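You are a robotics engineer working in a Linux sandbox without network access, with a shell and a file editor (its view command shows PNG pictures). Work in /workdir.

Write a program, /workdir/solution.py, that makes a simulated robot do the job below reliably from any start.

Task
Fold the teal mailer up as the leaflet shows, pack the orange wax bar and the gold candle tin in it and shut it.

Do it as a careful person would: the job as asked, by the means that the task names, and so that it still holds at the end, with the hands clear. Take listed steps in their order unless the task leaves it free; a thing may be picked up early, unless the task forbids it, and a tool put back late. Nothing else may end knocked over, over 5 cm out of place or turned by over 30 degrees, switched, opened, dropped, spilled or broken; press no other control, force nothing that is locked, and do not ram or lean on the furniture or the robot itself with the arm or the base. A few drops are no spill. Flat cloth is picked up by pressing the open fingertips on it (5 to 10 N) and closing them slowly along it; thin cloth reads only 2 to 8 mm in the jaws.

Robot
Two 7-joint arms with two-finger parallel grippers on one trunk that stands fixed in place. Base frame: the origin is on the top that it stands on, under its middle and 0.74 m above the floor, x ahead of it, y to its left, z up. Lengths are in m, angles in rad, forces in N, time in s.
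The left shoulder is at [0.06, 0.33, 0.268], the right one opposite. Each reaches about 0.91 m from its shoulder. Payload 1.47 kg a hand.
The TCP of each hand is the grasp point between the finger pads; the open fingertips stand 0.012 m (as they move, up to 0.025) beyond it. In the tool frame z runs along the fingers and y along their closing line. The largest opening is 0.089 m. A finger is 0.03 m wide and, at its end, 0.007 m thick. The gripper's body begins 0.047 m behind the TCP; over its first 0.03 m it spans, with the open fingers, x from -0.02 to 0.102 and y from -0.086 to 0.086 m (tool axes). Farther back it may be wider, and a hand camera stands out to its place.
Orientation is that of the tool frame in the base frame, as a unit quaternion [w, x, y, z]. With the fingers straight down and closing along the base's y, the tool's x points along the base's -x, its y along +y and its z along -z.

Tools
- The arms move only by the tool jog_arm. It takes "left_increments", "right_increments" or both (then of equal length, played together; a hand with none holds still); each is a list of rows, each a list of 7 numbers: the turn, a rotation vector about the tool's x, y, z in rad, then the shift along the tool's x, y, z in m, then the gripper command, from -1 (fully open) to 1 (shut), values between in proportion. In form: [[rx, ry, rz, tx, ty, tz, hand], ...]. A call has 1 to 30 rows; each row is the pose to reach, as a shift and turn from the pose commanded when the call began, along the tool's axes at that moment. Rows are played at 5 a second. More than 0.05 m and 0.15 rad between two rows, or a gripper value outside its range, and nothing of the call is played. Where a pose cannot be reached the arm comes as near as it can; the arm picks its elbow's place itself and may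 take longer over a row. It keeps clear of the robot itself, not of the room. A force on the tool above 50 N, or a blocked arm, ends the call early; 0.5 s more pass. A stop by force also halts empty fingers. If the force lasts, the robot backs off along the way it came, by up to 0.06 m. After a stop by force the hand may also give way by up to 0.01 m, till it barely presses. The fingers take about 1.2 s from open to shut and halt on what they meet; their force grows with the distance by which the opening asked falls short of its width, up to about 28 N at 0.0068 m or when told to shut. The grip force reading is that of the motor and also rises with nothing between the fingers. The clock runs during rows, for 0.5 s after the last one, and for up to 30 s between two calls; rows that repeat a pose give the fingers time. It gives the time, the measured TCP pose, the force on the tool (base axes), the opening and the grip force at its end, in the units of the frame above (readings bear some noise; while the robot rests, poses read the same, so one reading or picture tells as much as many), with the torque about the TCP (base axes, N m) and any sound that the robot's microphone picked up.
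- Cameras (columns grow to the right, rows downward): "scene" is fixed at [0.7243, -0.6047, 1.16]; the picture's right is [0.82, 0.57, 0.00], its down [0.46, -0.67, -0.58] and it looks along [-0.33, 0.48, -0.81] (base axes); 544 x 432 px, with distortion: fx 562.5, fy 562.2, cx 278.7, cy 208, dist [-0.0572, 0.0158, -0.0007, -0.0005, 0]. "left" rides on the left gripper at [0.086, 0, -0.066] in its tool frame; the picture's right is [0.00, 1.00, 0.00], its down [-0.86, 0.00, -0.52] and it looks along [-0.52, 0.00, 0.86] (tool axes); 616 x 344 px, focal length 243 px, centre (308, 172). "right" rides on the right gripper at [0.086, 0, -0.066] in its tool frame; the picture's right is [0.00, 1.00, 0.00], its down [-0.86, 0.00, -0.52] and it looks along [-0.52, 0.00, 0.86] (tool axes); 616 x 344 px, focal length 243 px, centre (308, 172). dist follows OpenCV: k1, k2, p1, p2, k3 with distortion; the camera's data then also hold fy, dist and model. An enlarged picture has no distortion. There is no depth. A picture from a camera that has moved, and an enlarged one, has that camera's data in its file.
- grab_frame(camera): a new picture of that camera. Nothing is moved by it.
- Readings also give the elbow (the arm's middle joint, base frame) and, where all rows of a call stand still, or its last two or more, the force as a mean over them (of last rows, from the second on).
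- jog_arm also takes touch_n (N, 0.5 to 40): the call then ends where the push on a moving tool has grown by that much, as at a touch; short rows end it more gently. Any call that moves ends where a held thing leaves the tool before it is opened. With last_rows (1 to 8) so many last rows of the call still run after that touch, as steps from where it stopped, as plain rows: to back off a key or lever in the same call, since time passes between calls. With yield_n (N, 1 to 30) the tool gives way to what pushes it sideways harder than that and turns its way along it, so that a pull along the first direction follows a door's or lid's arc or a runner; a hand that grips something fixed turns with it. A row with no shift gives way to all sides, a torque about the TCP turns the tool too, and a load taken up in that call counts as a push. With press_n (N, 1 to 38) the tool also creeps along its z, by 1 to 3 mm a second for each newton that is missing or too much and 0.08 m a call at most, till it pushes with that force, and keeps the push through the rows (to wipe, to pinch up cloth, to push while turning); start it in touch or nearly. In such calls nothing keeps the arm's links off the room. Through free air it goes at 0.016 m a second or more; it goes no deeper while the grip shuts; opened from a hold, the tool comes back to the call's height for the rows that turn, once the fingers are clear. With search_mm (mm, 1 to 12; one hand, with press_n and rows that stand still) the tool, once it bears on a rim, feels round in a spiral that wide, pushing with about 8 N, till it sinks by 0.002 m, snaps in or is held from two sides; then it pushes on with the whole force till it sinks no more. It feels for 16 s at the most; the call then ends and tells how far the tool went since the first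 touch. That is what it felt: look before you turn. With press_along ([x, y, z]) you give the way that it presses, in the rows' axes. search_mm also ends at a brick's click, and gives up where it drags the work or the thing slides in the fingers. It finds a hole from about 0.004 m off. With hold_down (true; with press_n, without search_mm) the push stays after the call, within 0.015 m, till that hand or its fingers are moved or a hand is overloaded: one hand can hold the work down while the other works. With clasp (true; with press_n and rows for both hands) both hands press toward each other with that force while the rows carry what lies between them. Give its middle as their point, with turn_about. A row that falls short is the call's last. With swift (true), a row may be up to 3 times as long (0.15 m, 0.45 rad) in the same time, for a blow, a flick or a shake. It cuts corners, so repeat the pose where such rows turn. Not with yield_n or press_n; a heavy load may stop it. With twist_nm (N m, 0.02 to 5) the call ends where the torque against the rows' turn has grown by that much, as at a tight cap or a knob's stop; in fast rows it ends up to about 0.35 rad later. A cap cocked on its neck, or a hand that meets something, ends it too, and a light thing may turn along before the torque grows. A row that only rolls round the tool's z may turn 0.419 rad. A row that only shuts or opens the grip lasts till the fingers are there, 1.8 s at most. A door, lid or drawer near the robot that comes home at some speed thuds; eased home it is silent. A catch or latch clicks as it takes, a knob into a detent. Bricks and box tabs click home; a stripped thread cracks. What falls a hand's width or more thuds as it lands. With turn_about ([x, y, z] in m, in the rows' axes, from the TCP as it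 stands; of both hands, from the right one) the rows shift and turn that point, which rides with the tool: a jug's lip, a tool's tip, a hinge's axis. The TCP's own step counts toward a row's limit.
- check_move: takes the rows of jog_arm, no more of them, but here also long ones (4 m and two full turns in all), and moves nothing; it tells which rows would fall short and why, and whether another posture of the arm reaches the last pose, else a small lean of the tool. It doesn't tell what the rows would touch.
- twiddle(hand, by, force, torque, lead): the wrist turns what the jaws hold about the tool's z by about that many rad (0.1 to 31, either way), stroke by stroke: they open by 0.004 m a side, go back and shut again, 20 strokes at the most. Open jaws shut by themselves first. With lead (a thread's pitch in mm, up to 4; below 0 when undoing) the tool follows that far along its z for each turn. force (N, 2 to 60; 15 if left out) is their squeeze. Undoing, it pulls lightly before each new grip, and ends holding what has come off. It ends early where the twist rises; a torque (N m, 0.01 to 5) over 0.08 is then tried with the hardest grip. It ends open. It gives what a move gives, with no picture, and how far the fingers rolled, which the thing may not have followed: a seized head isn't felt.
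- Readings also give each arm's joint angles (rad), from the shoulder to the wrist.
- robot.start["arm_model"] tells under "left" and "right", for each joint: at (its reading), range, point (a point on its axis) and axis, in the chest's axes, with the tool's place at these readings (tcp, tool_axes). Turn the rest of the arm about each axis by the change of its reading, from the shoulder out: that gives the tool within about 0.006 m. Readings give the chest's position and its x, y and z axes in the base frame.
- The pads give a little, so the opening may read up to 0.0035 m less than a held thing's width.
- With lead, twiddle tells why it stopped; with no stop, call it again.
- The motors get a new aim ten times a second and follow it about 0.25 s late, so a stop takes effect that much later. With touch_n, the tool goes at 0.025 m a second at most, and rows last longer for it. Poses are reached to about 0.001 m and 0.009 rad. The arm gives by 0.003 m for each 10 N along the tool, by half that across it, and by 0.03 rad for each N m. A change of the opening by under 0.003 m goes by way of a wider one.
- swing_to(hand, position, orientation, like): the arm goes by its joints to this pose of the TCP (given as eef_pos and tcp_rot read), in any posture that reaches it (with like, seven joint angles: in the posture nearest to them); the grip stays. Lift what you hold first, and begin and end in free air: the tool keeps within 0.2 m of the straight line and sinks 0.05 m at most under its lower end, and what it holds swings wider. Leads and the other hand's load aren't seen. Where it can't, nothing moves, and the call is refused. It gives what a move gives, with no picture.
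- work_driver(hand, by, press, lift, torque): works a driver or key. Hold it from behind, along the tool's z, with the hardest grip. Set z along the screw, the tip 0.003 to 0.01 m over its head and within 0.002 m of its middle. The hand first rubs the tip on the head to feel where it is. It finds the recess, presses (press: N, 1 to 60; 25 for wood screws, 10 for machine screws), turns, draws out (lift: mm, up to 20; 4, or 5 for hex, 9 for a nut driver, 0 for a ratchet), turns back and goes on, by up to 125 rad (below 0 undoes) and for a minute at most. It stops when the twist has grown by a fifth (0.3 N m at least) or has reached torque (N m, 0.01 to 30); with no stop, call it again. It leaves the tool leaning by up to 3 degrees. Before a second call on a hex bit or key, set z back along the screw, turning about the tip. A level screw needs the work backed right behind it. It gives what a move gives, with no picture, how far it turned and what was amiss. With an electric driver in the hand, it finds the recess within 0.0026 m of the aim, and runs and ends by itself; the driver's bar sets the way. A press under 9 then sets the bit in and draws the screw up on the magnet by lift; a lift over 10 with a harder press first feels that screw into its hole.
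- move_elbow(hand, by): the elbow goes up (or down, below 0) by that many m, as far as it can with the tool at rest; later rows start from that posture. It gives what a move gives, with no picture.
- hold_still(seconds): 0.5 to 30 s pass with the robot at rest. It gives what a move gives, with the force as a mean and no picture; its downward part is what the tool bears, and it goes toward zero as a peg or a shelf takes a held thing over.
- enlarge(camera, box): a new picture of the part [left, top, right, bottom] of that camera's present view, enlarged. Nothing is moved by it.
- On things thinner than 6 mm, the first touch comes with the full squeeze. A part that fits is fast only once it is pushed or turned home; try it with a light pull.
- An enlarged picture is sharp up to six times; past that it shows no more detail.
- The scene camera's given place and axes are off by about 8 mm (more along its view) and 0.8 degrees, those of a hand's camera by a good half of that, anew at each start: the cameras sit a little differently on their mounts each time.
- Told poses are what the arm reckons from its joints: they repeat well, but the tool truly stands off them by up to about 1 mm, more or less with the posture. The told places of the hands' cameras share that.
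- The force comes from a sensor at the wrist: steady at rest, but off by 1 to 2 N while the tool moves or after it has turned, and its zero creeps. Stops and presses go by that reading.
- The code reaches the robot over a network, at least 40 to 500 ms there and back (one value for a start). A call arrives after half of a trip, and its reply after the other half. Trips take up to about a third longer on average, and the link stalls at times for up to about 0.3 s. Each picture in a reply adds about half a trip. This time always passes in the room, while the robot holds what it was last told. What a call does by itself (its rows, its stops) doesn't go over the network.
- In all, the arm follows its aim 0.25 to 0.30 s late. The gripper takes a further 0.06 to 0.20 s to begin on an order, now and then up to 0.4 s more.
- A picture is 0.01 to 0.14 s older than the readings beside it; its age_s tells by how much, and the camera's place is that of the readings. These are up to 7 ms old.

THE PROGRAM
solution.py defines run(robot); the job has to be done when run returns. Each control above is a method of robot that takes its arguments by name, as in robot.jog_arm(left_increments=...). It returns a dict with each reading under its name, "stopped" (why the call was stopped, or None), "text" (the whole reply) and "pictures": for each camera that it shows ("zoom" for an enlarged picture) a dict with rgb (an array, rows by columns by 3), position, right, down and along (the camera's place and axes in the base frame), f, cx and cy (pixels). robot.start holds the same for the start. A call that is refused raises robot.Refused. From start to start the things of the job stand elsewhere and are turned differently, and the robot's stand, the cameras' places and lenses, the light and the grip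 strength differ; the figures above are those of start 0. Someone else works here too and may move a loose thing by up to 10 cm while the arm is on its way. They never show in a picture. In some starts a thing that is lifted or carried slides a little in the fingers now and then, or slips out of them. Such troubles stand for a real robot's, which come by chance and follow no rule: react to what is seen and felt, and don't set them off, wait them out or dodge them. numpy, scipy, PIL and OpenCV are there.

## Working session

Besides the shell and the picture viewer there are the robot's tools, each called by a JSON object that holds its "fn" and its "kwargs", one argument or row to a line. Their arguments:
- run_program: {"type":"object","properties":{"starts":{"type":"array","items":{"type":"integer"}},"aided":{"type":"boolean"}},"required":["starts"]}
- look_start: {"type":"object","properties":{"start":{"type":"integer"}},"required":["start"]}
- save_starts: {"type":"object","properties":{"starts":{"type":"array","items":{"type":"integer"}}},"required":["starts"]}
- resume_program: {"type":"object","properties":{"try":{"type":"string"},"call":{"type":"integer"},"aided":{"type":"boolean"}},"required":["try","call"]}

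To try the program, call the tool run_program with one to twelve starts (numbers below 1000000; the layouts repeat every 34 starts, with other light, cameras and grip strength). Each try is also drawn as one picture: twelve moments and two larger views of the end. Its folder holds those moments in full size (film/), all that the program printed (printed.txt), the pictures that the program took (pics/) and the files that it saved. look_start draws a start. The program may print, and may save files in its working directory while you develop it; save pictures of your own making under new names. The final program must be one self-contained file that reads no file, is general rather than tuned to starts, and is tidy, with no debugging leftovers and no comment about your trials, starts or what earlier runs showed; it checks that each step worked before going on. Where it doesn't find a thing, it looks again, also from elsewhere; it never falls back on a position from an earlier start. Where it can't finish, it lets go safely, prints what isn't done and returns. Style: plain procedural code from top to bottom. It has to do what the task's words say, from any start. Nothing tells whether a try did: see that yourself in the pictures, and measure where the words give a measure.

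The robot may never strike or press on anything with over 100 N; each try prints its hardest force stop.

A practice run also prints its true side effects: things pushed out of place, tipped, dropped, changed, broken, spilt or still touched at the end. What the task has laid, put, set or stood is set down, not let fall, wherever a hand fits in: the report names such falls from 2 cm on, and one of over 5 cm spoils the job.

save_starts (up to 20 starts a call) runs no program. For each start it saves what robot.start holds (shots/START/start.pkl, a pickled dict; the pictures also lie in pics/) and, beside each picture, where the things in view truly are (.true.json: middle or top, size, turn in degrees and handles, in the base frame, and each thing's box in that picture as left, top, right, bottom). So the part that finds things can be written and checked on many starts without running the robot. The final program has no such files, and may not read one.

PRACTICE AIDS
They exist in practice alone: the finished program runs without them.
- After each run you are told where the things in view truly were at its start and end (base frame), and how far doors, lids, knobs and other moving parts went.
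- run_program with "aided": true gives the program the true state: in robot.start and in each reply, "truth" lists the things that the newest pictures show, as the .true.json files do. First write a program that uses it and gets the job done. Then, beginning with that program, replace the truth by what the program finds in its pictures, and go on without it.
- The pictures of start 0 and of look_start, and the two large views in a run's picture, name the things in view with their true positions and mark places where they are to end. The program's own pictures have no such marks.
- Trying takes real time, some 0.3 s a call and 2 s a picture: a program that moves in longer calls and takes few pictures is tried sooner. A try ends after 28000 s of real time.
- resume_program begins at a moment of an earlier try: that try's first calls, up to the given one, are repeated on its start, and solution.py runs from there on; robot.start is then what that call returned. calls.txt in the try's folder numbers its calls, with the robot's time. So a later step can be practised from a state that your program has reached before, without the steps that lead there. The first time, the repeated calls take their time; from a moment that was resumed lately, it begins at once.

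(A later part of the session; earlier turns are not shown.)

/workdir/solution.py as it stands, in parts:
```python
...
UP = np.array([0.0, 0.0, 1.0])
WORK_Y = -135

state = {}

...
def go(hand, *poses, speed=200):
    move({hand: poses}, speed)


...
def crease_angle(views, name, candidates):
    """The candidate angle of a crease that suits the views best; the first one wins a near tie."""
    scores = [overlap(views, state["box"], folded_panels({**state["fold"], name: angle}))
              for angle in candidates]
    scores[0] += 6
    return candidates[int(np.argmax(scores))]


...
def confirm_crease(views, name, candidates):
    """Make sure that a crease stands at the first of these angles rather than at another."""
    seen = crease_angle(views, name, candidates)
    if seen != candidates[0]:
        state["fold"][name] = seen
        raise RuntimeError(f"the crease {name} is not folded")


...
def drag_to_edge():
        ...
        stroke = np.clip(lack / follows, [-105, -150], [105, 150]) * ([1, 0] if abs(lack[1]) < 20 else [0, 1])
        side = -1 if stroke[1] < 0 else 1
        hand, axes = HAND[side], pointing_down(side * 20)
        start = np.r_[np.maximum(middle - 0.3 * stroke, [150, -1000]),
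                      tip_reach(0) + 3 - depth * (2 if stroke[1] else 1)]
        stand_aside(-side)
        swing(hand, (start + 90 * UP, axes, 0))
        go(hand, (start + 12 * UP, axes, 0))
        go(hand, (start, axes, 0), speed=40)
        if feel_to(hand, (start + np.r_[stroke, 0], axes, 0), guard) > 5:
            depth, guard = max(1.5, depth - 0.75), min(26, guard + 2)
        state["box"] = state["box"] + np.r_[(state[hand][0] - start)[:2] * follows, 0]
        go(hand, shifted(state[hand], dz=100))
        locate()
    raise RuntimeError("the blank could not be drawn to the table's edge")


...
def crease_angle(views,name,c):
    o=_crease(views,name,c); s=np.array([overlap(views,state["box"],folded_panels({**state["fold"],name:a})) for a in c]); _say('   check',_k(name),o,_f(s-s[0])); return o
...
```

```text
truly, at the start (base frame, m): teal mailer middle [0.262, -0.112, 0.002], turned 101.0 degrees; orange wax bar middle [0.284, 0.213, 0.009], turned 96.0 degrees; teal mailer inside top [0.258, -0.112, 0.003], turned 101.0 degrees; gold candle tin middle [0.365, 0.219, 0.01], turned 85.0 degrees; teal mailer left front ear middle [0.371, -0.212, 0.002], turned to -0.0 degrees (shut 90.0, open 0.0); teal mailer front wall middle [0.348, -0.094, 0.002], turned to 0.0 degrees (shut 90.0, open 0.0); teal mailer left outer wall middle [0.288, -0.239, 0.002], turned to 0.0 degrees (shut 90.0, open 0.0); teal mailer left wall top middle [0.295, -0.273, 0.002], turned to 0.0 degrees (shut 90.0, open 0.0); teal mailer left inner wall middle [0.302, -0.307, 0.002], turned to 0.0 degrees (shut 90.0, open 0.0); teal mailer right front ear middle [0.324, 0.023, 0.002], turned to -0.0 degrees (shut 90.0, open 0.0); teal mailer left back ear middle [0.201, -0.246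, 0.002], turned to 0.0 degrees (shut 90.0, open 0.0); teal mailer back wall middle [0.176, -0.129, 0.002], turned to -0.0 degrees (shut 90.0, open 0.0); teal mailer right outer wall middle [0.237, 0.016, 0.002], turned to -0.0 degrees (shut 90.0, open 0.0); teal mailer right inner wall middle [0.223, 0.084, 0.002], turned to 0.0 degrees (shut 90.0, open 0.0); teal mailer right wall top middle [0.23, 0.05, 0.002], turned to 0.0 degrees (shut 90.0, open 0.0); teal mailer right back ear middle [0.154, -0.011, 0.002], turned to 0.0 degrees (shut 90.0, open 0.0)
truly, at the end (base frame, m): teal mailer middle [0.369, -0.135, 0.002], turned 91.0 degrees; orange wax bar middle [0.284, 0.213, 0.009], turned 96.0 degrees; teal mailer inside top [0.365, -0.135, 0.003], turned 91.0 degrees; gold candle tin middle [0.365, 0.219, 0.01], turned 85.0 degrees; teal mailer left front ear middle [0.402, -0.231, 0.032], turned to 86.3 degrees (shut 90.0, open 0.0); teal mailer front wall middle [0.426, -0.134, 0.033], turned to 89.8 degrees (shut 90.0, open 0.0); teal mailer left back ear middle [0.333, -0.233, 0.036], turned to 83.0 degrees (shut 90.0, open 0.0); teal mailer left outer wall middle [0.371, -0.265, 0.002], turned to 0.2 degrees (shut 90.0, open 0.0); teal mailer left wall top middle [0.371, -0.3, 0.002], turned to -0.0 degrees (shut 90.0, open 0.0); teal mailer back wall middle [0.307, -0.136, 0.033], turned to 79.3 degrees (shut 90.0, open 0.0); teal mailer right front ear middle [0.4, -0.038, 0.032], turned to 86.3 degrees (shut 90.0, open 0.0); teal mailer left lid wing middle [0.292, -0.246, 0.118], turned to 0.0 degrees (shut 90.0, open 0.0); teal mailer lid middle [0.291, -0.136, 0.118], turned to 0.5 degrees (shut 90.0, open 0.0); teal mailer left inner wall middle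 [0.372, -0.334, 0.002], turned to -0.0 degrees (shut 90.0, open 0.0); teal mailer right lid wing middle [0.289, -0.025, 0.118], turned to -3.1 degrees (shut 90.0, open 0.0); teal mailer right back ear middle [0.331, -0.037, 0.036], turned to 82.0 degrees (shut 90.0, open 0.0)
truly, parts that move: teal mailer left front ear turns from 90 (shut) to 0 (open) degrees: -0 at the start, -21.1 to 149.3 on the way, 86.3 at the end; teal mailer front wall turns from 90 (shut) to 0 (open) degrees: 0 at the start, 0 to 144.2 on the way, 89.8 at the end; teal mailer left outer wall turns from 90 (shut) to 0 (open) degrees: 0 at the start, 0 to 0.4 on the way, 0.2 at the end; teal mailer left wall top turns from 90 (shut) to 0 (open) degrees: 0 at the start, 0 to 0 on the way, -0 at the end; teal mailer left inner wall turns from 90 (shut) to 0 (open) degrees: 0 at the start, 0 to 0 on the way, -0 at the end; teal mailer right front ear turns from 90 (shut) to 0 (open) degrees: -0 at the start, -21.1 to 148.4 on the way, 86.3 at the end; teal mailer left back ear turns from 90 (shut) to 0 (open) degrees: 0 at the start, -28 to 144.1 on the way, 83 at the end; teal mailer back wall turns from 90 (shut) to 0 (open) degrees: -0 at the start, -1.2 to 148.3 on the way, 79.3 at the end
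Trouble in raising the front wall: a move ended early: stopped in row 2 (right hand): the force on the tool passed its limit at 50 N (the readings are from after the stop); the commanded pose is now the measured one

start 26: the program ran to its end; ended at 239 s after 133 calls; force stops 0; side effects: post box front is still touched; picture: runs/061_start26/film.png
truly, at the start (base frame, m): teal mailer middle [0.24, -0.143, 0.002], turned 61.0 degrees; orange wax bar middle [0.299, 0.142, 0.009], turned -161.0 degrees; teal mailer inside top [0.237, -0.141, 0.003], turned 61.0 degrees; gold candle tin middle [0.085, 0.177, 0.01], turned -107.0 degrees; teal mailer front wall middle [0.317, -0.185, 0.002], turned to 0.0 degrees (shut 90.0, open 0.0); teal mailer left front ear middle [0.258, -0.29, 0.002], turned to -0.0 degrees (shut 90.0, open 0.0); teal mailer right front ear middle [0.374, -0.08, 0.002], turned to -0.0 degrees (shut 90.0, open 0.0); teal mailer right inner wall middle [0.337, 0.031, 0.002], turned to 0.0 degrees (shut 90.0, open 0.0); teal mailer right wall top middle [0.32, 0.001, 0.002], turned to 0.0 degrees (shut 90.0, open 0.0); teal mailer right outer wall middle [0.303, -0.029, 0.002], turned to -0.0 degrees (shut 90.0, open 0.0); teal mailer left outer wall middle [0.177, -0.257, 0.002], turned to 0.0 degrees (shut 90.0, open 0.0); teal mailer right back ear middle [0.223, 0.004, 0.002], turned to 0.0 degrees (shut 90.0, open 0.0); teal mailer left wall top middle [0.16, -0.287, 0.002], turned to 0.0 degrees (shut 90.0, open 0.0); teal mailer left inner wall middle [0.144, -0.317, 0.002], turned to 0.0 degrees (shut 90.0, open 0.0); teal mailer back wall middle [0.163, -0.1, 0.002], turned to -0.0 degrees (shut 90.0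, open 0.0); teal mailer right lid wing middle [0.141, 0.038, 0.002], turned to 0.0 degrees (shut 90.0, open 0.0)
truly, at the end (base frame, m): teal mailer middle [0.368, -0.134, 0.002], turned 90.0 degrees; orange wax bar middle [0.299, 0.142, 0.009], turned -161.0 degrees; teal mailer inside top [0.364, -0.134, 0.003], turned 90.0 degrees; gold candle tin middle [0.085, 0.177, 0.01], turned -107.0 degrees; teal mailer left front ear middle [0.4, -0.231, 0.032], turned to 86.2 degrees (shut 90.0, open 0.0); teal mailer front wall middle [0.425, -0.134, 0.033], turned to 89.6 degrees (shut 90.0, open 0.0); teal mailer left outer wall middle [0.369, -0.264, 0.002], turned to 0.1 degrees (shut 90.0, open 0.0); teal mailer left back ear middle [0.33, -0.233, 0.036], turned to 81.7 degrees (shut 90.0, open 0.0); teal mailer back wall middle [0.305, -0.135, 0.033], turned to 78.3 degrees (shut 90.0, open 0.0); teal mailer right front ear middle [0.399, -0.038, 0.032], turned to 87.5 degrees (shut 90.0, open 0.0); teal mailer left inner wall middle [0.369, -0.333, 0.002], turned to -0.0 degrees (shut 90.0, open 0.0); teal mailer left lid wing middle [0.288, -0.245, 0.117], turned to 0.0 degrees (shut 90.0, open 0.0); teal mailer lid middle [0.288, -0.135, 0.117], turned to 0.4 degrees (shut 90.0, open 0.0); teal mailer right lid wing middle [0.288, -0.024, 0.117], turned to 1.3 degrees (shut 90.0, open 0.0); teal mailer right back ear middle [0.329, -0.036, 0.036], turned to 81.1 degrees (shut 90.0, open 0.0); teal mailer right wall top middle [0.367, 0.031, 0.002], turned to 0.6 degrees (shut 90.0, open 0.0)
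truly, parts that move: teal mailer front wall turns from 90 (shut) to 0 (open) degrees: 0 at the start, 0 to 141.1 on the way, 89.6 at the end; teal mailer left front ear turns from 90 (shut) to 0 (open) degrees: -0 at the start, -12.7 to 149.6 on the way, 86.2 at the end; teal mailer right front ear turns from 90 (shut) to 0 (open) degrees: -0 at the start, -12.7 to 151.5 on the way, 87.5 at the end; teal mailer right inner wall turns from 90 (shut) to 0 (open) degrees: 0 at the start, 0 to 0 on the way, -0 at the end; teal mailer right wall top turns from 90 (shut) to 0 (open) degrees: 0 at the start, 0 to 0.7 on the way, 0.6 at the end; teal mailer right outer wall turns from 90 (shut) to 0 (open) degrees: -0 at the start, -0.1 to 2.4 on the way, 0.1 at the end; teal mailer left outer wall turns from 90 (shut) to 0 (open) degrees: 0 at the start, 0 to 0.2 on the way, 0.1 at the end; teal mailer right back ear turns from 90 (shut) to 0 (open) degrees: 0 at the start, -29.2 to 141 on the way, 81.1 at the end
```

```bash
cd /workdir && tail -8 runs/061_start26/say.txt | cut -c1-200; for s in 45 10; do grep -B7 -m1 TROUBLE runs/061_start$s/say.txt | cut -c1-170; done; grep -B12 -m1 TROUBLE runs/061_start25/say.txt | cut -c1-170; tools/f l | grep '####' | grep -o 'start[0-9]*\|strokes.*' | tr '\n' ' '
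```

```text
    straighten_back_wall()
    ~~~~~~~~~~~~~~~~~~~~^^
  File "solution.py", line 859, in straighten_back_wall
    if state["fold"]["back"] + state["fold"]["lid"] >= 88:
       ~~~~~~~~~~~~~^^^^^^^^
KeyError: 'back'

FAILED
159 308s fold_ears L |  
161   fit 0.38 (270.1 -111.6 69.6) d(0 -0 -0) err(2.1 0.4 -0.4) lid=3
161   fit 0.37 (269.9 -111.5 69.6) d(0 -3 -0) err(1.9 0.5 -0.4) front=94 lid=3
162 310s confirm_plac L |  
164   fit 0.38 (269.9 -111.8 69.7) d(0 -0 -0) err(1.9 0.2 -0.3) lid=3
164   fit 0.37 (269.7 -111.7 69.7) d(-0 -3 -0) err(1.7 0.3 -0.3) front=94 lid=3
165 313s confirm_plac L |  
TROUBLE RuntimeError('the mailer is not seen in the shape that it should have')
157 308s fold_ears L |  
159   fit 0.38 (368.4 -110.4 70.0) d(0 0 -0) err(0.4 0.6 0.0) lid=2
159   fit 0.38 (368.4 -110.4 70.0) d(0 0 -0) err(0.4 0.6 0.0) lid=2
160 311s confirm_plac L |  
162   fit 0.38 (368.3 -110.2 70.1) d(0 0 -0) err(0.3 0.8 0.1) lid=-2
162   fit 0.38 (368.3 -110.2 70.1) d(0 -2 -0) err(0.3 0.8 0.1) lid=-2
163 314s confirm_plac L |  
TROUBLE RuntimeError('the mailer is not seen in the shape that it should have')
10   fit 0.95 (261.1 -112.3 101.1) d(4 0 0) err(-0.9 -0.3 0.1) 
== 1 raise_front_wall call 10 edge 400.0 M(262 -112 2 101 0) bar(284 213 9 96 0) tin(365 219 10 85 0)
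11 23s stand_aside swing_to left |  
12 25s drag_to_edge swing_to right |  
13 27s drag_to_edge R |  
14 29s drag_to_edge R |  
15 30s drag_to_edge R e(1 -0 6) Fr(-2 3 13) |  
16 32s feel_to R e(40 -9 6) | M(264 -114 2 101 0) !!['STOP stopped in row 3 (right hand): the force on the tool changed by as muc']
17 33s drag_to_edge R |  
19   fit 0.98 (261.7 -115.0 101.2) d(0 -2 0) err(-2.3 -1.0 0.2) 
20 36s drag_to_edge swing_to right |  
21 37s drag_to_edge R |  
TROUBLE RuntimeError('a move ended early: stopped in row 2 (right hand): the force on the tool passed its limit at 50 N (the readings are from after the stop); the comman
start10 strokes 5 FAILED start12 strokes 3 FAILED start16 strokes 5 FAILED start20 strokes 4 FAILED start21 strokes 5 FAILED start23 strokes 4 FAILED start25 strokes 4 FAILED start26 strokes 3 FAILED start45 strokes 5 FAILED start5 strokes 5 FAILED 
```

```bash
cd /workdir && python - <<'P'
import sys; sys.path.insert(0,'tools'); from ed import *
rep('''    seen = crease_angle(views, name, candidates)
    if seen != candidates[0]:
        state["fold"][name] = seen
        raise''','''    state["fold"][name] = crease_angle(views, name, candidates)
    if state["fold"][name] != candidates[0]:
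        raise''')
rep("go(hand, (start, axes, 0), speed=40)","go(hand, (start, axes, 0), speed=15)")
rep("WORK_Y = -135\n","WORK_Y = -135\nLID_Y = -35\n")
P
tools/mk; cat > tools/names.py <<'P'
import ast,builtins,symtable
src=open('/workdir/solution.py').read(); top=symtable.symtable(src,'s','exec'); G={s.get_name() for s in top.get_symbols() if s.is_assigned() or s.is_imported() or s.is_namespace()}; used=set()
def walk(t):
    for s in t.get_symbols():
        if s.is_global() and s.is_referenced():
            used.add(s.get_name())
            if s.get_name() not in G and not hasattr(builtins,s.get_name()): print('undefined',s.get_name(),'in',t.get_name())
    for c in t.get_children(): walk(c)
walk(top); print('unused',G-used-{'run'})
P
python tools/names.py
```

```text
unused {'_look'}
```

{"fn": "run_program", "kwargs": {
  "starts": [23,45,25],
  "aided": true
}}

```text
start 23: the program ran to its end; ended at 578 s after 332 calls; force stops 0; side effects: none; picture: runs/062_start23/film.png
truly, at the start (base frame, m): teal mailer middle [0.233, -0.142, 0.002], turned 118.0 degrees; orange wax bar middle [0.233, 0.194, 0.009], turned -3.0 degrees; teal mailer inside top [0.23, -0.144, 0.003], turned 118.0 degrees; gold candle tin middle [0.283, 0.277, 0.01], turned 53.0 degrees; teal mailer left front ear middle [0.366, -0.208, 0.002], turned to -0.0 degrees (shut 90.0, open 0.0); teal mailer front wall middle [0.311, -0.101, 0.002], turned to 0.0 degrees (shut 90.0, open 0.0); teal mailer left outer wall middle [0.294, -0.257, 0.002], turned to 0.0 degrees (shut 90.0, open 0.0); teal mailer left wall top middle [0.31, -0.288, 0.002], turned to 0.0 degrees (shut 90.0, open 0.0); teal mailer left inner wall middle [0.326, -0.319, 0.002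], turned to 0.0 degrees (shut 90.0, open 0.0); teal mailer right front ear middle [0.254, 0.004, 0.002], turned to -0.0 degrees (shut 90.0, open 0.0); teal mailer left back ear middle [0.212, -0.289, 0.002], turned to 0.0 degrees (shut 90.0, open 0.0); teal mailer back wall middle [0.155, -0.183, 0.002], turned to -0.0 degrees (shut 90.0, open 0.0); teal mailer right outer wall middle [0.173, -0.027, 0.002], turned to -0.0 degrees (shut 90.0, open 0.0); teal mailer right wall top middle [0.156, 0.004, 0.002], turned to 0.0 degrees (shut 90.0, open 0.0); teal mailer right inner wall middle [0.14, 0.034, 0.002], turned to 0.0 degrees (shut 90.0, open 0.0); teal mailer right back ear middle [0.101, -0.076, 0.002], turned to 0.0 degrees (shut 90.0, open 0.0)
truly, at the end (base frame, m): teal mailer right wall top middle [0.351, 0.058, 0.065], turned to 89.4 degrees (shut 90.0, open 0.0); teal mailer left wall top middle [0.346, -0.132, 0.065], turned to 90.9 degrees (shut 90.0, open 0.0); teal mailer right outer wall middle [0.351, 0.062, 0.033], turned to 89.6 degrees (shut 90.0, open 0.0); teal mailer left outer wall middle [0.346, -0.135, 0.033], turned to 89.6 degrees (shut 90.0, open 0.0); teal mailer left lid wing middle [0.345, -0.124, 0.039], turned to 90.4 degrees (shut 90.0, open 0.0); teal mailer right lid wing middle [0.35, 0.051, 0.039], turned to 89.0 degrees (shut 90.0, open 0.0); teal mailer left inner wall middle [0.346, -0.128, 0.033], turned to 88.5 degrees (shut 90.0, open 0.0); teal mailer right inner wall middle [0.35, 0.054, 0.034], turned to 89.9 degrees (shut 90.0, open 0.0); teal mailer lid middle [0.348, -0.037, 0.062], turned to 91.2 degrees (shut 90.0, open 0.0); teal mailer front wall middle [0.405, -0.038, 0.033], turned to 89.1 degrees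 (shut 90.0, open 0.0); teal mailer back wall middle [0.292, -0.036, 0.033], turned to 91.2 degrees (shut 90.0, open 0.0); thumb nut middle [0.293, -0.515, 0.008], turned -90.0 degrees; vent pipe middle [0.208, -0.522, 0.039], turned -90.0 degrees; pipe rack middle [0.208, -0.55, 0.01], turned 90.0 degrees; vent pipe middle [0.208, -0.578, 0.039], turned -90.0 degrees
truly, parts that move: teal mailer left front ear turns from 90 (shut) to 0 (open) degrees: -0 at the start, -11.2 to 149.9 on the way, 89.5 at the end; teal mailer front wall turns from 90 (shut) to 0 (open) degrees: 0 at the start, 0 to 140.3 on the way, 89.1 at the end; teal mailer left outer wall turns from 90 (shut) to 0 (open) degrees: 0 at the start, -0.7 to 90.4 on the way, 89.6 at the end; teal mailer left wall top turns from 90 (shut) to 0 (open) degrees: 0 at the start, 0 to 93.2 on the way, 90.9 at the end; teal mailer left inner wall turns from 90 (shut) to 0 (open) degrees: 0 at the start, 0 to 109.4 on the way, 88.5 at the end; teal mailer right front ear turns from 90 (shut) to 0 (open) degrees: -0 at the start, -11.2 to 150.4 on the way, 89.5 at the end; teal mailer left back ear turns from 90 (shut) to 0 (open) degrees: 0 at the start, -32.9 to 140.3 on the way, 89.5 at the end; teal mailer back wall turns from 90 (shut) to 0 (open) degrees: -0 at the start, -1.3 to 149.4 on the way, 91.2 at the end

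start 45: the program ran to its end; ended at 508 s after 283 calls; force stops 0; side effects: none; picture: runs/062_start45/film.png
truly, at the start (base frame, m): teal mailer middle [0.166, -0.048, 0.002], turned 104.0 degrees; orange wax bar middle [0.221, 0.314, 0.009], turned -111.0 degrees; teal mailer inside top [0.162, -0.049, 0.003], turned 104.0 degrees; gold candle tin middle [0.005, 0.158, 0.01], turned -2.0 degrees; teal mailer front wall middle [0.251, -0.026, 0.002], turned to 0.0 degrees (shut 90.0, open 0.0); teal mailer right front ear middle [0.22, 0.09, 0.002], turned to -0.0 degrees (shut 90.0, open 0.0); teal mailer left front ear middle [0.279, -0.143, 0.002], turned to -0.0 degrees (shut 90.0, open 0.0); teal mailer right outer wall middle [0.133, 0.078, 0.002], turned to -0.0 degrees (shut 90.0, open 0.0); teal mailer right wall top middle [0.125, 0.112, 0.002], turned to 0.0 degrees (shut 90.0, open 0.0); teal mailer left outer wall middle [0.198, -0.174, 0.002], turned to 0.0 degrees (shut 90.0, open 0.0); teal mailer right inner wall middle [0.116, 0.145, 0.002], turned to 0.0 degrees (shut 90.0, open 0.0); teal mailer left wall top middle [0.206, -0.208, 0.002], turned to 0.0 degrees (shut 90.0, open 0.0)
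truly, at the end (base frame, m): teal mailer middle [0.268, -0.14, 0.002], turned 89.0 degrees; orange wax bar middle [0.221, 0.314, 0.009], turned -111.0 degrees; teal mailer inside top [0.264, -0.14, 0.003], turned 89.0 degrees; gold candle tin middle [0.005, 0.158, 0.01], turned -2.0 degrees; teal mailer tuck flap middle [0.199, -0.139, 0.202], turned to 1.4 degrees (shut 90.0, open 0.0); teal mailer left lid wing middle [0.2, -0.249, 0.119], turned to 0.9 degrees (shut 90.0, open 0.0); teal mailer lid middle [0.201, -0.139, 0.119], turned to 5.5 degrees (shut 90.0, open 0.0); teal mailer right lid wing middle [0.201, -0.029, 0.119], turned to -4.5 degrees (shut 90.0, open 0.0); teal mailer right inner wall middle [0.271, 0.012, 0.05], turned to 61.6 degrees (shut 90.0, open 0.0); teal mailer left front ear middle [0.303, -0.237, 0.035], turned to 87.2 degrees (shut 90.0, open 0.0); teal mailer front wall middle [0.329, -0.141, 0.032], turned to 81.7 degrees (shut 90.0, open 0.0); teal mailer right front ear middle [0.309, -0.034, 0.035], turned to 63.0 degrees (shut 90.0, open 0.0); teal mailer left back ear middle [0.231, -0.239, 0.035], turned to 79.1 degrees (shut 90.0, open 0.0); teal mailer right wall top middle [0.271, 0.022, 0.019], turned to 37.5 degrees (shut 90.0, open 0.0); teal mailer back wall middle [0.208, -0.139, 0.033], turned to 82.3 degrees (shut 90.0, open 0.0); teal mailer right back ear middle [0.234, -0.039, 0.035], turned to 77.2 degrees (shut 90.0, open 0.0)
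truly, parts that move: teal mailer front wall turns from 90 (shut) to 0 (open) degrees: 0 at the start, 0 to 138 on the way, 81.7 at the end; teal mailer right front ear turns from 90 (shut) to 0 (open) degrees: -0 at the start, -6.4 to 152.5 on the way, 63 at the end; teal mailer left front ear turns from 90 (shut) to 0 (open) degrees: -0 at the start, -6.4 to 150.8 on the way, 87.2 at the end; teal mailer right outer wall turns from 90 (shut) to 0 (open) degrees: -0 at the start, -0.1 to 90 on the way, 13.2 at the end; teal mailer right wall top turns from 90 (shut) to 0 (open) degrees: 0 at the start, 0 to 70.1 on the way, 37.5 at the end; teal mailer left outer wall turns from 90 (shut) to 0 (open) degrees: 0 at the start, -0.8 to 2.7 on the way, 0.1 at the end; teal mailer right inner wall turns from 90 (shut) to 0 (open) degrees: 0 at the start, 0 to 110.7 on the way, 61.6 at the end; teal mailer left wall top turns from 90 (shut) to 0 (open) degrees: 0 at the start, 0 to 0.3 on the way, 0.3 at the end
Trouble in rolling and locking the side wall on the left: the tabs of a side wall did not click home
Trouble in rolling and locking the side wall on the left: the tabs of a side wall did not click home
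Trouble in rolling and locking the side wall on the left: the tabs of a side wall did not click home

start 25: the program ran to its end; ended at 669 s after 323 calls; force stops 0; side effects: none; picture: runs/062_start25/film.png
truly, at the start (base frame, m): teal mailer middle [0.262, -0.112, 0.002], turned 101.0 degrees; orange wax bar middle [0.284, 0.213, 0.009], turned 96.0 degrees; teal mailer inside top [0.258, -0.112, 0.003], turned 101.0 degrees; gold candle tin middle [0.365, 0.219, 0.01], turned 85.0 degrees; teal mailer left front ear middle [0.371, -0.212, 0.002], turned to -0.0 degrees (shut 90.0, open 0.0); teal mailer front wall middle [0.348, -0.094, 0.002], turned to 0.0 degrees (shut 90.0, open 0.0); teal mailer left outer wall middle [0.288, -0.239, 0.002], turned to 0.0 degrees (shut 90.0, open 0.0); teal mailer left wall top middle [0.295, -0.273, 0.002], turned to 0.0 degrees (shut 90.0, open 0.0); teal mailer left inner wall middle [0.302, -0.307, 0.002], turned to 0.0 degrees (shut 90.0, open 0.0); teal mailer right front ear middle [0.324, 0.023, 0.002], turned to -0.0 degrees (shut 90.0, open 0.0); teal mailer left back ear middle [0.201, -0.246, 0.002], turned to 0.0 degrees (shut 90.0, open 0.0); teal mailer back wall middle [0.176, -0.129, 0.002], turned to -0.0 degrees (shut 90.0, open 0.0); teal mailer right outer wall middle [0.237, 0.016, 0.002], turned to -0.0 degrees (shut 90.0, open 0.0); teal mailer right inner wall middle [0.223, 0.084, 0.002], turned to 0.0 degrees (shut 90.0, open 0.0); teal mailer right wall top middle [0.23, 0.05, 0.002], turned to 0.0 degrees (shut 90.0, open 0.0); teal mailer right back ear middle [0.154, -0.011, 0.002], turned to 0.0 degrees (shut 90.0, open 0.0)
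truly, at the end (base frame, m): teal mailer right wall top middle [0.35, 0.055, 0.064], turned to 91.1 degrees (shut 90.0, open 0.0); teal mailer left wall top middle [0.341, -0.135, 0.064], turned to 92.6 degrees (shut 90.0, open 0.0); teal mailer right outer wall middle [0.351, 0.058, 0.033], turned to 89.6 degrees (shut 90.0, open 0.0); teal mailer right lid wing middle [0.349, 0.047, 0.039], turned to 90.0 degrees (shut 90.0, open 0.0); teal mailer right inner wall middle [0.35, 0.051, 0.033], turned to 88.3 degrees (shut 90.0, open 0.0); teal mailer left outer wall middle [0.341, -0.139, 0.033], turned to 89.6 degrees (shut 90.0, open 0.0); teal mailer left lid wing middle [0.341, -0.127, 0.039], turned to 89.7 degrees (shut 90.0, open 0.0); teal mailer left inner wall middle [0.342, -0.132, 0.033], turned to 86.7 degrees (shut 90.0, open 0.0); teal mailer lid middle [0.346, -0.04, 0.062], turned to 91.2 degrees (shut 90.0, open 0.0); teal mailer front wall middle [0.403, -0.043, 0.033], turned to 89.1 degrees (shut 90.0, open 0.0); teal mailer back wall middle [0.29, -0.038, 0.033], turned to 91.2 degrees (shut 90.0, open 0.0); thumb nut middle [0.293, -0.515, 0.008], turned -90.0 degrees; vent pipe middle [0.208, -0.522, 0.039], turned -90.0 degrees; pipe rack middle [0.208, -0.55, 0.01], turned 90.0 degrees; vent pipe middle [0.208, -0.578, 0.039], turned -90.0 degrees
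truly, parts that move: teal mailer left front ear turns from 90 (shut) to 0 (open) degrees: -0 at the start, -27.1 to 148.8 on the way, 89.5 at the end; teal mailer front wall turns from 90 (shut) to 0 (open) degrees: 0 at the start, 0 to 146.3 on the way, 89.1 at the end; teal mailer left outer wall turns from 90 (shut) to 0 (open) degrees: 0 at the start, -0.2 to 90.4 on the way, 89.6 at the end; teal mailer left wall top turns from 90 (shut) to 0 (open) degrees: 0 at the start, 0 to 95.1 on the way, 92.6 at the end; teal mailer left inner wall turns from 90 (shut) to 0 (open) degrees: 0 at the start, 0 to 109.2 on the way, 86.7 at the end; teal mailer right front ear turns from 90 (shut) to 0 (open) degrees: -0 at the start, -27.1 to 148.2 on the way, 89.5 at the end; teal mailer left back ear turns from 90 (shut) to 0 (open) degrees: 0 at the start, -27.7 to 143.8 on the way, 89.5 at the end; teal mailer back wall turns from 90 (shut) to 0 (open) degrees: -0 at the start, -1.2 to 147.6 on the way, 91.2 at the end
```

```bash
cd /workdir && wc -l prog/*.py && tools/f 062 2 2>&1 | cut -c1-260 | head -60
```

```text
  284 prog/a_base.py
  298 prog/b_vision.py
  376 prog/c_tray.py
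  184 prog/d_pack.py
  170 prog/e_lid.py
   77 prog/z_dev.py
 1389 total
15:05:49
#### 062_start23 == END call 332 t-=91 t+=89 lid=91 w-=90 w+=89 tk=88  strokes 4 
#### 062_start25 == END call 323 t-=93 t+=91 lid=91 w-=90 w+=90 tk=88  strokes 4 
#### 062_start45 == 5 call 160 w+=-2  strokes 5 FAILED
180 346s roll_side_wa L e(-7 -0 14) Fl(-3 4 23) | be+=92 o+=44 i+=78 
181 349s roll_side_wa L | B=83 t+=38 i+=63 
TROUBLE RuntimeError('the tabs of a side wall did not click home')
--
221 413s roll_side_wa L | fe+=44 
222 414s roll_side_wa L | fe+=41 
TROUBLE RuntimeError('the tabs of a side wall did not click home')
--
269 488s roll_side_wa L | fe+=40 
272 493s roll_side_wa L | B=85 
TROUBLE RuntimeError('the tabs of a side wall did not click home')
```

```bash
cd /workdir && cat prog/c_tray.py
```

```text
# ---------------------------------------------------------------- handling the mailer

def resting(side):
    """A pose beside the mailer that is clear of it and has it in view."""
    ahead = max(0, side * (state["box"][2] - 90))
    return tip(turn(UP, -side * ahead) @ [side * 175, -70, 160], outward(side, 8, -8, 20 + ahead), 80)


def rest(routes):
    """Lead hands along their routes to their resting poses."""
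    move({hand: [*route, resting(SIDE[hand])] for hand, route in routes.items()})
    for hand in routes:
        untwist(hand)


def survey_pose(side, second=False):
    if second:
        return np.array([275.0, side * 150 - 70, 240]), pointing_down(side * 90), 89
    return np.array([355.0, side * 170 - 55, 280]), pointing_down(0), 89


def locate():
    """Find the mailer from where the hands are, or else from higher up."""
    views = look()
    if views is None:
        free = {hand: state[hand] for hand in SIDE if hand != state["holder"]}
        move({hand: [with_gap(shifted(pose, SIDE[hand] * 30, -20, 80), 80)] for hand, pose in free.items()})
        views = look()
        move({hand: [pose] for hand, pose in free.items()})
    if views is None:
        raise RuntimeError("the mailer is not seen in the shape that it should have")
    return views


def confirm_place():
    """Make sure that the mailer lies where it was thought to; gives the views."""
    before, views = state["box"], locate()
    if length(state["box"] - before) > 9:
        raise RuntimeError("the mailer has shifted")
    return views


def confirm_crease(views, name, candidates):
    """Make sure that a crease stands at the first of these angles rather than at another."""
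    state["fold"][name] = crease_angle(views, name, candidates)
    if state["fold"][name] != candidates[0]:
        raise RuntimeError(f"the crease {name} is not folded")


def approach(hand, route):
    """Follow a route to just short of the mailer, and follow the mailer if it has moved meanwhile."""
    go(hand, *route())
    for _ in range(3):
        locate()
        if length(route()[-1][0] - state[hand][0]) < 8:
            return
        go(hand, *route()[-2:])


def hold_front(side, u=50, axes=lambda side: outward(side, 15)):
    """Pinch the upright front wall from above with the hand of this side."""
    hand = HAND[side]
    for _ in range(3):
        approach(hand, lambda: [tip((side * (u + 15), -70, 125), axes(side), 40),
                                tip((side * u, -59, 90), axes(side), 40)])
        go(hand, *[tip((side * u, v, z), axes(side), 40) for v, z in ((-59, 80), (-59, 28), (-56.5, 28))])
        go(hand, tip((side * u, -56.5, 28), axes(side)))
        if 1.5 < gap_of(hand) < 6:
            state["holder"], state["fold"]["front"] = hand, 90
            return
        go(hand, tip((side * u, -59, 28), axes(side), 40), tip((side * u, -59, 90), axes(side), 40))
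    raise RuntimeError("the front wall could not be gripped")


def let_go():
    """Open the holding hand, draw it straight back and rest it."""
    hand = state["holder"]
    set_gap(hand, 30)
    state["holder"] = None
    rest({hand: [drawn_back(state[hand], 70)]})


def slide_to(inset, y, heading):
    """Slide the held mailer to `inset` behind the table's edge; the other hand keeps pace."""
    goal = np.array([state["edge"] - inset, y, heading], float)
    steps = int(max(length((goal - state["box"])[:2]) / 14, abs(goal[2] - state["box"][2]) / 3.5)) + 1
    position, axes, gap = state[state["holder"]]
    position, axes, routes = to_box(position), box_axes().T @ axes, {hand: [] for hand in SIDE}
    for box in np.linspace(state["box"], goal, steps + 1)[1:]:
        state["box"] = box
        for hand, route in routes.items():
            holding = to_base(position), box_axes() @ axes, gap
            route.append(holding if hand == state["holder"] else resting(SIDE[hand]))
    move(routes)
    untwist(HAND[-SIDE[state["holder"]]])


def hold_at(side, inset, y, heading, **grip):
    """End with the mailer at the given place and its front wall held by the hand of this side."""
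    for _ in range(4):
        if state["holder"] not in (None, HAND[side]):
            let_go()
        if state["holder"] is None:
            hold_front(side, **grip)
        slide_to(inset, y, heading)
        goal = state["box"]
        locate()
        if gap_of(HAND[side]) > 1.5 and length(state["box"] - goal) < 10:
            return
        let_go()
    raise RuntimeError("the mailer does not stay in the grip")


def press_down(hand, force):
    """Press the resting fingertips down, and a little toward the shoulder so that they do not skid."""
    way = 0.4 * unit((state["shoulder"][hand] - state[hand][0]) * [1, 1, 0]) - UP
    for _ in range(3):
        lack = force - force_on(hand)[2]
        if lack < 4:
            return
        position, axes, gap = state[hand]
        go(hand, (position + way * lack / 2.2, axes, gap), speed=30)


def overfold(hand, end, pushing):
    """Push the front (-1) or back (+1) wall on to well past upright, as card springs back."""
    asked = 135
    for _ in range(5):
        position, axes, _ = measured(hand)
        _, v, z = to_box(position + axes @ [-15, 0, tip_reach(0)])
        lack = 145.5 - atan2(z - 1.5, end * v - 56.5)
        if lack < 1 or length(force_on(hand)) > 22:
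            break
        asked += min(8, lack)
        go(hand, pushing(asked), speed=30)
    dwell(6)


# ---------------------------------------------------------------- folding the tray

def survey():
    """Find the flat blank and the table's edge, and calibrate the hand cameras on the blank."""
    for side in (-1, 1):
        swing(HAND[side], survey_pose(side))
    views = []
    for lift in (0, 60):
        for second in (False, True):
            move({HAND[side]: [shifted(survey_pose(side, second), dz=lift)] for side in HAND})
            views += [take_view(hand) for hand in SIDE]
        state["box"] = np.array([220.0, -60, 90])
        share, box, _, mounts = fit_outline(views[-4:], search_mailer(views[-2:], 200, 180), True)
        if share > 0.6:
            state.update(box=box, mounts=mounts)
            state["edge"] = find_table_edge(views[-2:])
            if state["edge"] is not None:
                return
    raise RuntimeError("the flat mailer and a table edge before it were not both found")


def drag_to_edge():
    """Stroke the blank with the fingertips until its front wall overhangs the table; it follows in part.

    Fingertips dig in when pushed away from their shoulder, so strokes to the right are the right hand's.
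    """
    def stand_aside(side):
        position = np.array([state["edge"] + 40, side * 255 - 50, 230])
        if length(state[HAND[side]][0] - position) > 20:
            swing(HAND[side], (position, pointing_down(side * 22 - 22), 89))

    follows, depth, guard = np.array([0.43, 0.53]), 3, 18
    for _ in range(24):
        middle = state["box"][:2]
        lack = [state["edge"] - 80 + 0.7 * abs(state["box"][2] - 90), WORK_Y] - middle
        if abs(lack[0]) < 8 and abs(lack[1]) < 20:
            stand_aside(-1)
            return
        stroke = np.clip(lack / follows, [-105, -150], [105, 150]) * ([1, 0] if abs(lack[1]) < 20 else [0, 1])
        side = -1 if stroke[1] < 0 else 1
        hand, axes = HAND[side], pointing_down(side * 20)
        start = np.r_[np.maximum(middle - 0.3 * stroke, [150, -1000]),
                      tip_reach(0) + 3 - depth * (2 if stroke[1] else 1)]
        stand_aside(-side)
        swing(hand, (start + 90 * UP, axes, 0))
        go(hand, (start + 12 * UP, axes, 0))
        go(hand, (start, axes, 0), speed=15)
        if feel_to(hand, (start + np.r_[stroke, 0], axes, 0), guard) > 5:
            depth, guard = max(1.5, depth - 0.75), min(26, guard + 2)
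        state["box"] = state["box"] + np.r_[(state[hand][0] - start)[:2] * follows, 0]
        go(hand, shifted(state[hand], dz=100))
        locate()
    raise RuntimeError("the blank could not be drawn to the table's edge")


def raise_front_wall():
    """Pin the floor with the left hand and sweep the overhanging front wall up with the right."""
    def slanting():
        return pointing_down(np.clip(state["box"][2] - 90, -20, 10), 45)

    def pushing(angle):
        radius, back = (62.5, -14) if angle <= 45 else (48.5, 0)
        point = (-24, -56.5 - radius * cos(angle) - 1.5 * sin(angle), 1.5 + radius * sin(angle) - 1.5 * cos(angle))
        return tip(point, slanting(), 0, (-15, np.clip(30 * (slanting().T @ box_axes())[1, 1], -7, 7), back))

    def pinning(z):
        return tip((10, 30, z), stance(min(0, 45 - state["box"][2]), 18, 10), 0, (15, 0, 0))

    drag_to_edge()
    move({"left": [pinning(45)], "right": [tip((-24, -160, 60), slanting())]})
    confirm_place()
    go("left", pinning(12), pinning(-3), speed=50)
    press_down("left", 20)
    go("right", tip((-24, -142, -22), slanting(), 0, (-15, 0, 0)), pushing(-8))
    go("right", *[pushing(angle) for angle in range(0, 136, 5)], speed=100)
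    overfold("right", -1, pushing)
    go("right", *[pushing(angle) for angle in range(140, 60, -10)], speed=100)
    state["fold"].update({"front": 84, ("front ear", 1): -8, ("front ear", -1): -8})
    rest({hand: [shifted(state[hand], dz=80)] for hand in SIDE})
    confirm_crease(locate(), "front", (84, 45, 0))


def raise_back_wall():
    """Tip the blank up by its front wall, catch the lid from below, press the floor flat and push on."""
    def pushing(angle):
        radius = np.interp(angle, [45, 80, 95], [205, 140, 52])
        point = (np.interp(angle, [45, 90], [15, 70]), 56.5 + radius * cos(angle) + 1.5 * sin(angle),
                 1.5 + radius * sin(angle) - 1.5 * cos(angle))
        axes = stance(90, np.interp(angle, [45, 90, 140], [0, -15, -5]), np.interp(angle, [115, 145], [45, 20]))
        return tip(point, axes, 0, (-15, 0, 0))

    def corridor(x, y, heading):
        return np.array([x, y, 240.0]), pointing_down(heading), 0

    def holding(z=28, gap=0):
        return tip((35, -56.5, z), stance(0), gap)

    def pinning(z):
        return tip((135, -20, z), stance(0, 35), 0, (15, 0, 0))

    inset = min(18, state["edge"] - 320)
    if state["box"][2] > 96:
        hold_at(-1, 40, WORK_Y, 90)
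    hold_at(1, inset, WORK_Y, 90, u=35, axes=outward)
    go("right", corridor(290, -280, -20), corridor(195, -190, 70), corridor(170, -135, 180),
       tip((15, 300, 150), stance(90, 0, 45)))
    go("left", *[pitched(holding(), -inset, 0, angle) for angle in range(3, 40, 3)])
    go("right", pitched(pitched(pushing(45), -58, 0, -32), -inset, 0, 32))
    go("left", pitched(holding(), -inset, 0, 32))
    state["box"] = np.array([state["edge"] - 63, state["box"][1], 90])
    move({"left": [pitched(holding(), -58, 0, 32)], "right": [pushing(45)]}, speed=50)
    set_gap("left", 36)
    state["holder"] = None
    go("left", pitched(holding(100, 36), -58, 0, 32), pinning(90), pinning(35))
    state["box"][0] += 4
    go("left", pinning(4), speed=40)
    press_down("left", 22)
    state["fold"]["lid"] = 10
    if crease_angle([take_view("left")], "back", (35, 12, 0)) == 35:
        go("right", *[pushing(angle) for angle in (50, 55, 60, 65, 70, 75, 80, 83, 86, 89, 92, 95)], speed=100)
        go("right", *[pushing(angle) for angle in range(100, 136, 5)], speed=100)
        overfold("right", 1, pushing)
        go("right", *[pushing(angle) for angle in range(140, 99, -10)], speed=100)
        go("right", tip((60, 100, 75), stance(90, 0, 30)), tip((30, 135, 150), stance(90)))
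    move({"left": [shifted(state["left"], 0, 0, 60), resting(1)], "right": [tip((20, 135, 275), stance(90))]})
    swing("right", shifted(resting(-1), 100, 0, 170))
    rest({hand: [] for hand in SIDE})
    state["fold"].update({"front": 84, "lid": 2, ("back ear", 1): -10, ("back ear", -1): -10})
    confirm_crease([take_view(hand) for hand in SIDE], "back", (85, 60, 30, 15, 0))
    locate()


def straighten_back_wall():
    """Draw the lid forward by its top edge until its weight no longer tilts the back wall."""
    def route(*points):
        return [tip(point, stance(0, 8)) for point in points]

    for reach in (6, -2, -10):
        if state["fold"]["back"] + state["fold"]["lid"] >= 88:
            return
        go("left", *route((120, -10, 250), (45, 40, 250), (45, 140, 245), (45, 140, 205)))
        go("left", *route((45, reach, 205)), speed=100)
        dwell(2)
        rest({"left": route((45, 75, 205), (45, 80, 250), (120, -10, 250))})
        state["fold"].update(back=87, lid=4)
        locate()


def fold_ears(side):
    """Sweep the back ear and then the front ear of one side in."""
    def pushing(end, angle, radius, axes):
        point = (side * (95 + radius * cos(angle) + 1.5 * sin(angle)),
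                 end * (57.5 + end - radius * sin(angle) + 1.5 * cos(angle)), 28)
        return tip_against(point, (side * sin(angle), end * cos(angle), 0), axes)

    def front(angle):
        axes = outward(side, 12, np.interp(angle, [90, 140], [-12, -4]), np.interp(angle, [60, 140], [0, 50]))
        return pushing(-1, angle, 38, axes)

    def back(angle):
        forward, lean = np.interp(angle, [20, 100], [0, 85]), np.interp(angle, [20, 95], [39, 22])
        axes = pointing_down(state["box"][2] - 90 + side * (90 - forward), lean)
        return pushing(1, angle, np.interp(angle, [0, 90], [42, 36]), axes)

    def beside():
        return tip((side * 185, 40, 80), back(0)[1])

    hand = HAND[side]
    if side < 0:
        hold_at(1, 35, WORK_Y, 120, u=68, axes=lambda side: stance(180, 25))
    else:
        hold_at(-1, 35, WORK_Y + 25, 70)
    go(hand, beside(), shifted(back(-40), side * 45, 0, 5), back(-40))
    go(hand, *[back(angle) for angle in range(-33, 148, 10)], speed=100)
    dwell(4)
    go(hand, *[back(angle) for angle in range(140, 69, -10)], shifted(back(65), side * 20, -20, 50))
    go(hand, shifted(front(-45), dz=45), front(-45))
    go(hand, *[front(angle) for angle in range(-33, 148, 10)], speed=100)
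    dwell(4)
    go(hand, *[front(angle) for angle in range(140, 69, -10)], shifted(front(65), dz=50), beside())
    state["fold"].update({("front ear", side): 87, ("back ear", side): 83})
    near = take_view(hand)
    rest({hand: []})
    confirm_crease(confirm_place(), ("back ear", side), (83, 20, 0))
    confirm_crease([near], ("front ear", side), (87, -8))
    slide_to(37, WORK_Y, 93)


def roll_side_wall(side):
    """Lift the outer wall, roll the inner wall over the ears and push till its tabs click home."""
    def lifting(angle):
        point = (side * (98 + 105 * cos(angle) + 8 * sin(angle)), -53, 1.5 + 105 * sin(angle) - 1.5 * cos(angle))
        return tip(point, stance(-90, 0, -45), 0, (-15, 0, -16))

    def tipping(angle):
        point = (side * (95 + 44 * cos(angle) + 11 * sin(angle)), -54.5, 64.5 + 44 * sin(angle) - 8 * cos(angle))
        ahead = np.interp(angle, [90, 120], [0, 16])
        return tip(point, stance(-90, 0, -45), 0, (ahead - 15, 0, ahead - 16))

    def rolling(angle):
        twist, radius = np.interp(angle, [150, 190], [0, 1]), np.interp(angle, [150, 230], [44, 52])
        axes = outward(side, np.interp(angle, [200, 250], [0, -8]), 40 * twist - 45, 90 - 90 * twist)
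        normal = np.array([side * sin(angle), 0, -cos(angle)])
        margin = 5 + np.abs(axes.T @ box_axes() @ normal) @ [15, 6.5, 0]
        return tip([side * (95 + radius * cos(angle)), 30 * twist - 45, 64.5 + radius * sin(angle)]
                   + margin * normal, axes)

    def pushing(u):
        return tip((side * u, -15, np.interp(u, [66, 120], [14, 24])), outward(side, -8, -5), 0, (15, 0, 0))

    def over(u, v, z):
        return tip((side * u, v, z), outward(side, -6, -5))

    hand, clicks = HAND[side], state["clicks"]
    hold_at(-side, 33, WORK_Y, 90)
    if side > 0:
        straighten_back_wall()
    go(hand, tip((side * 201, -110, 60), stance(-90, 0, -45)),
       tip((side * 201, -85, -18), stance(-90, 0, -45), 0, (-15, 0, 0)), lifting(-5))
    go(hand, *[lifting(angle) for angle in range(5, 86, 10)], *[tipping(angle) for angle in range(100, 141, 10)],
       *[rolling(angle) for angle in range(150, 241, 10)], speed=100)
    go(hand, pushing(66), pushing(100), speed=30)
    for u in range(106, 131, 4):
        go(hand, pushing(u), speed=30)
        if abs(force_on(hand)[0]) > 20:
            break
    go(hand, shifted(pushing(u - 14), dz=-8), over(64, -15, 22), speed=60)
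    go(hand, over(64, -10, 80), over(93, 0, 80))
    for z in (60, 57, 54):
        go(hand, over(93, 0, z), speed=30)
        if force_on(hand)[2] > 19 and state["clicks"] >= clicks + 2:
            break
    rest({hand: [over(93, -20, 120)]})
    if state["clicks"] < clicks + 2:
        raise RuntimeError("the tabs of a side wall did not click home")
    state["fold"].update({(name, side): 90 for name in ("front ear", "back ear", "outer", "top", "inner")})
```

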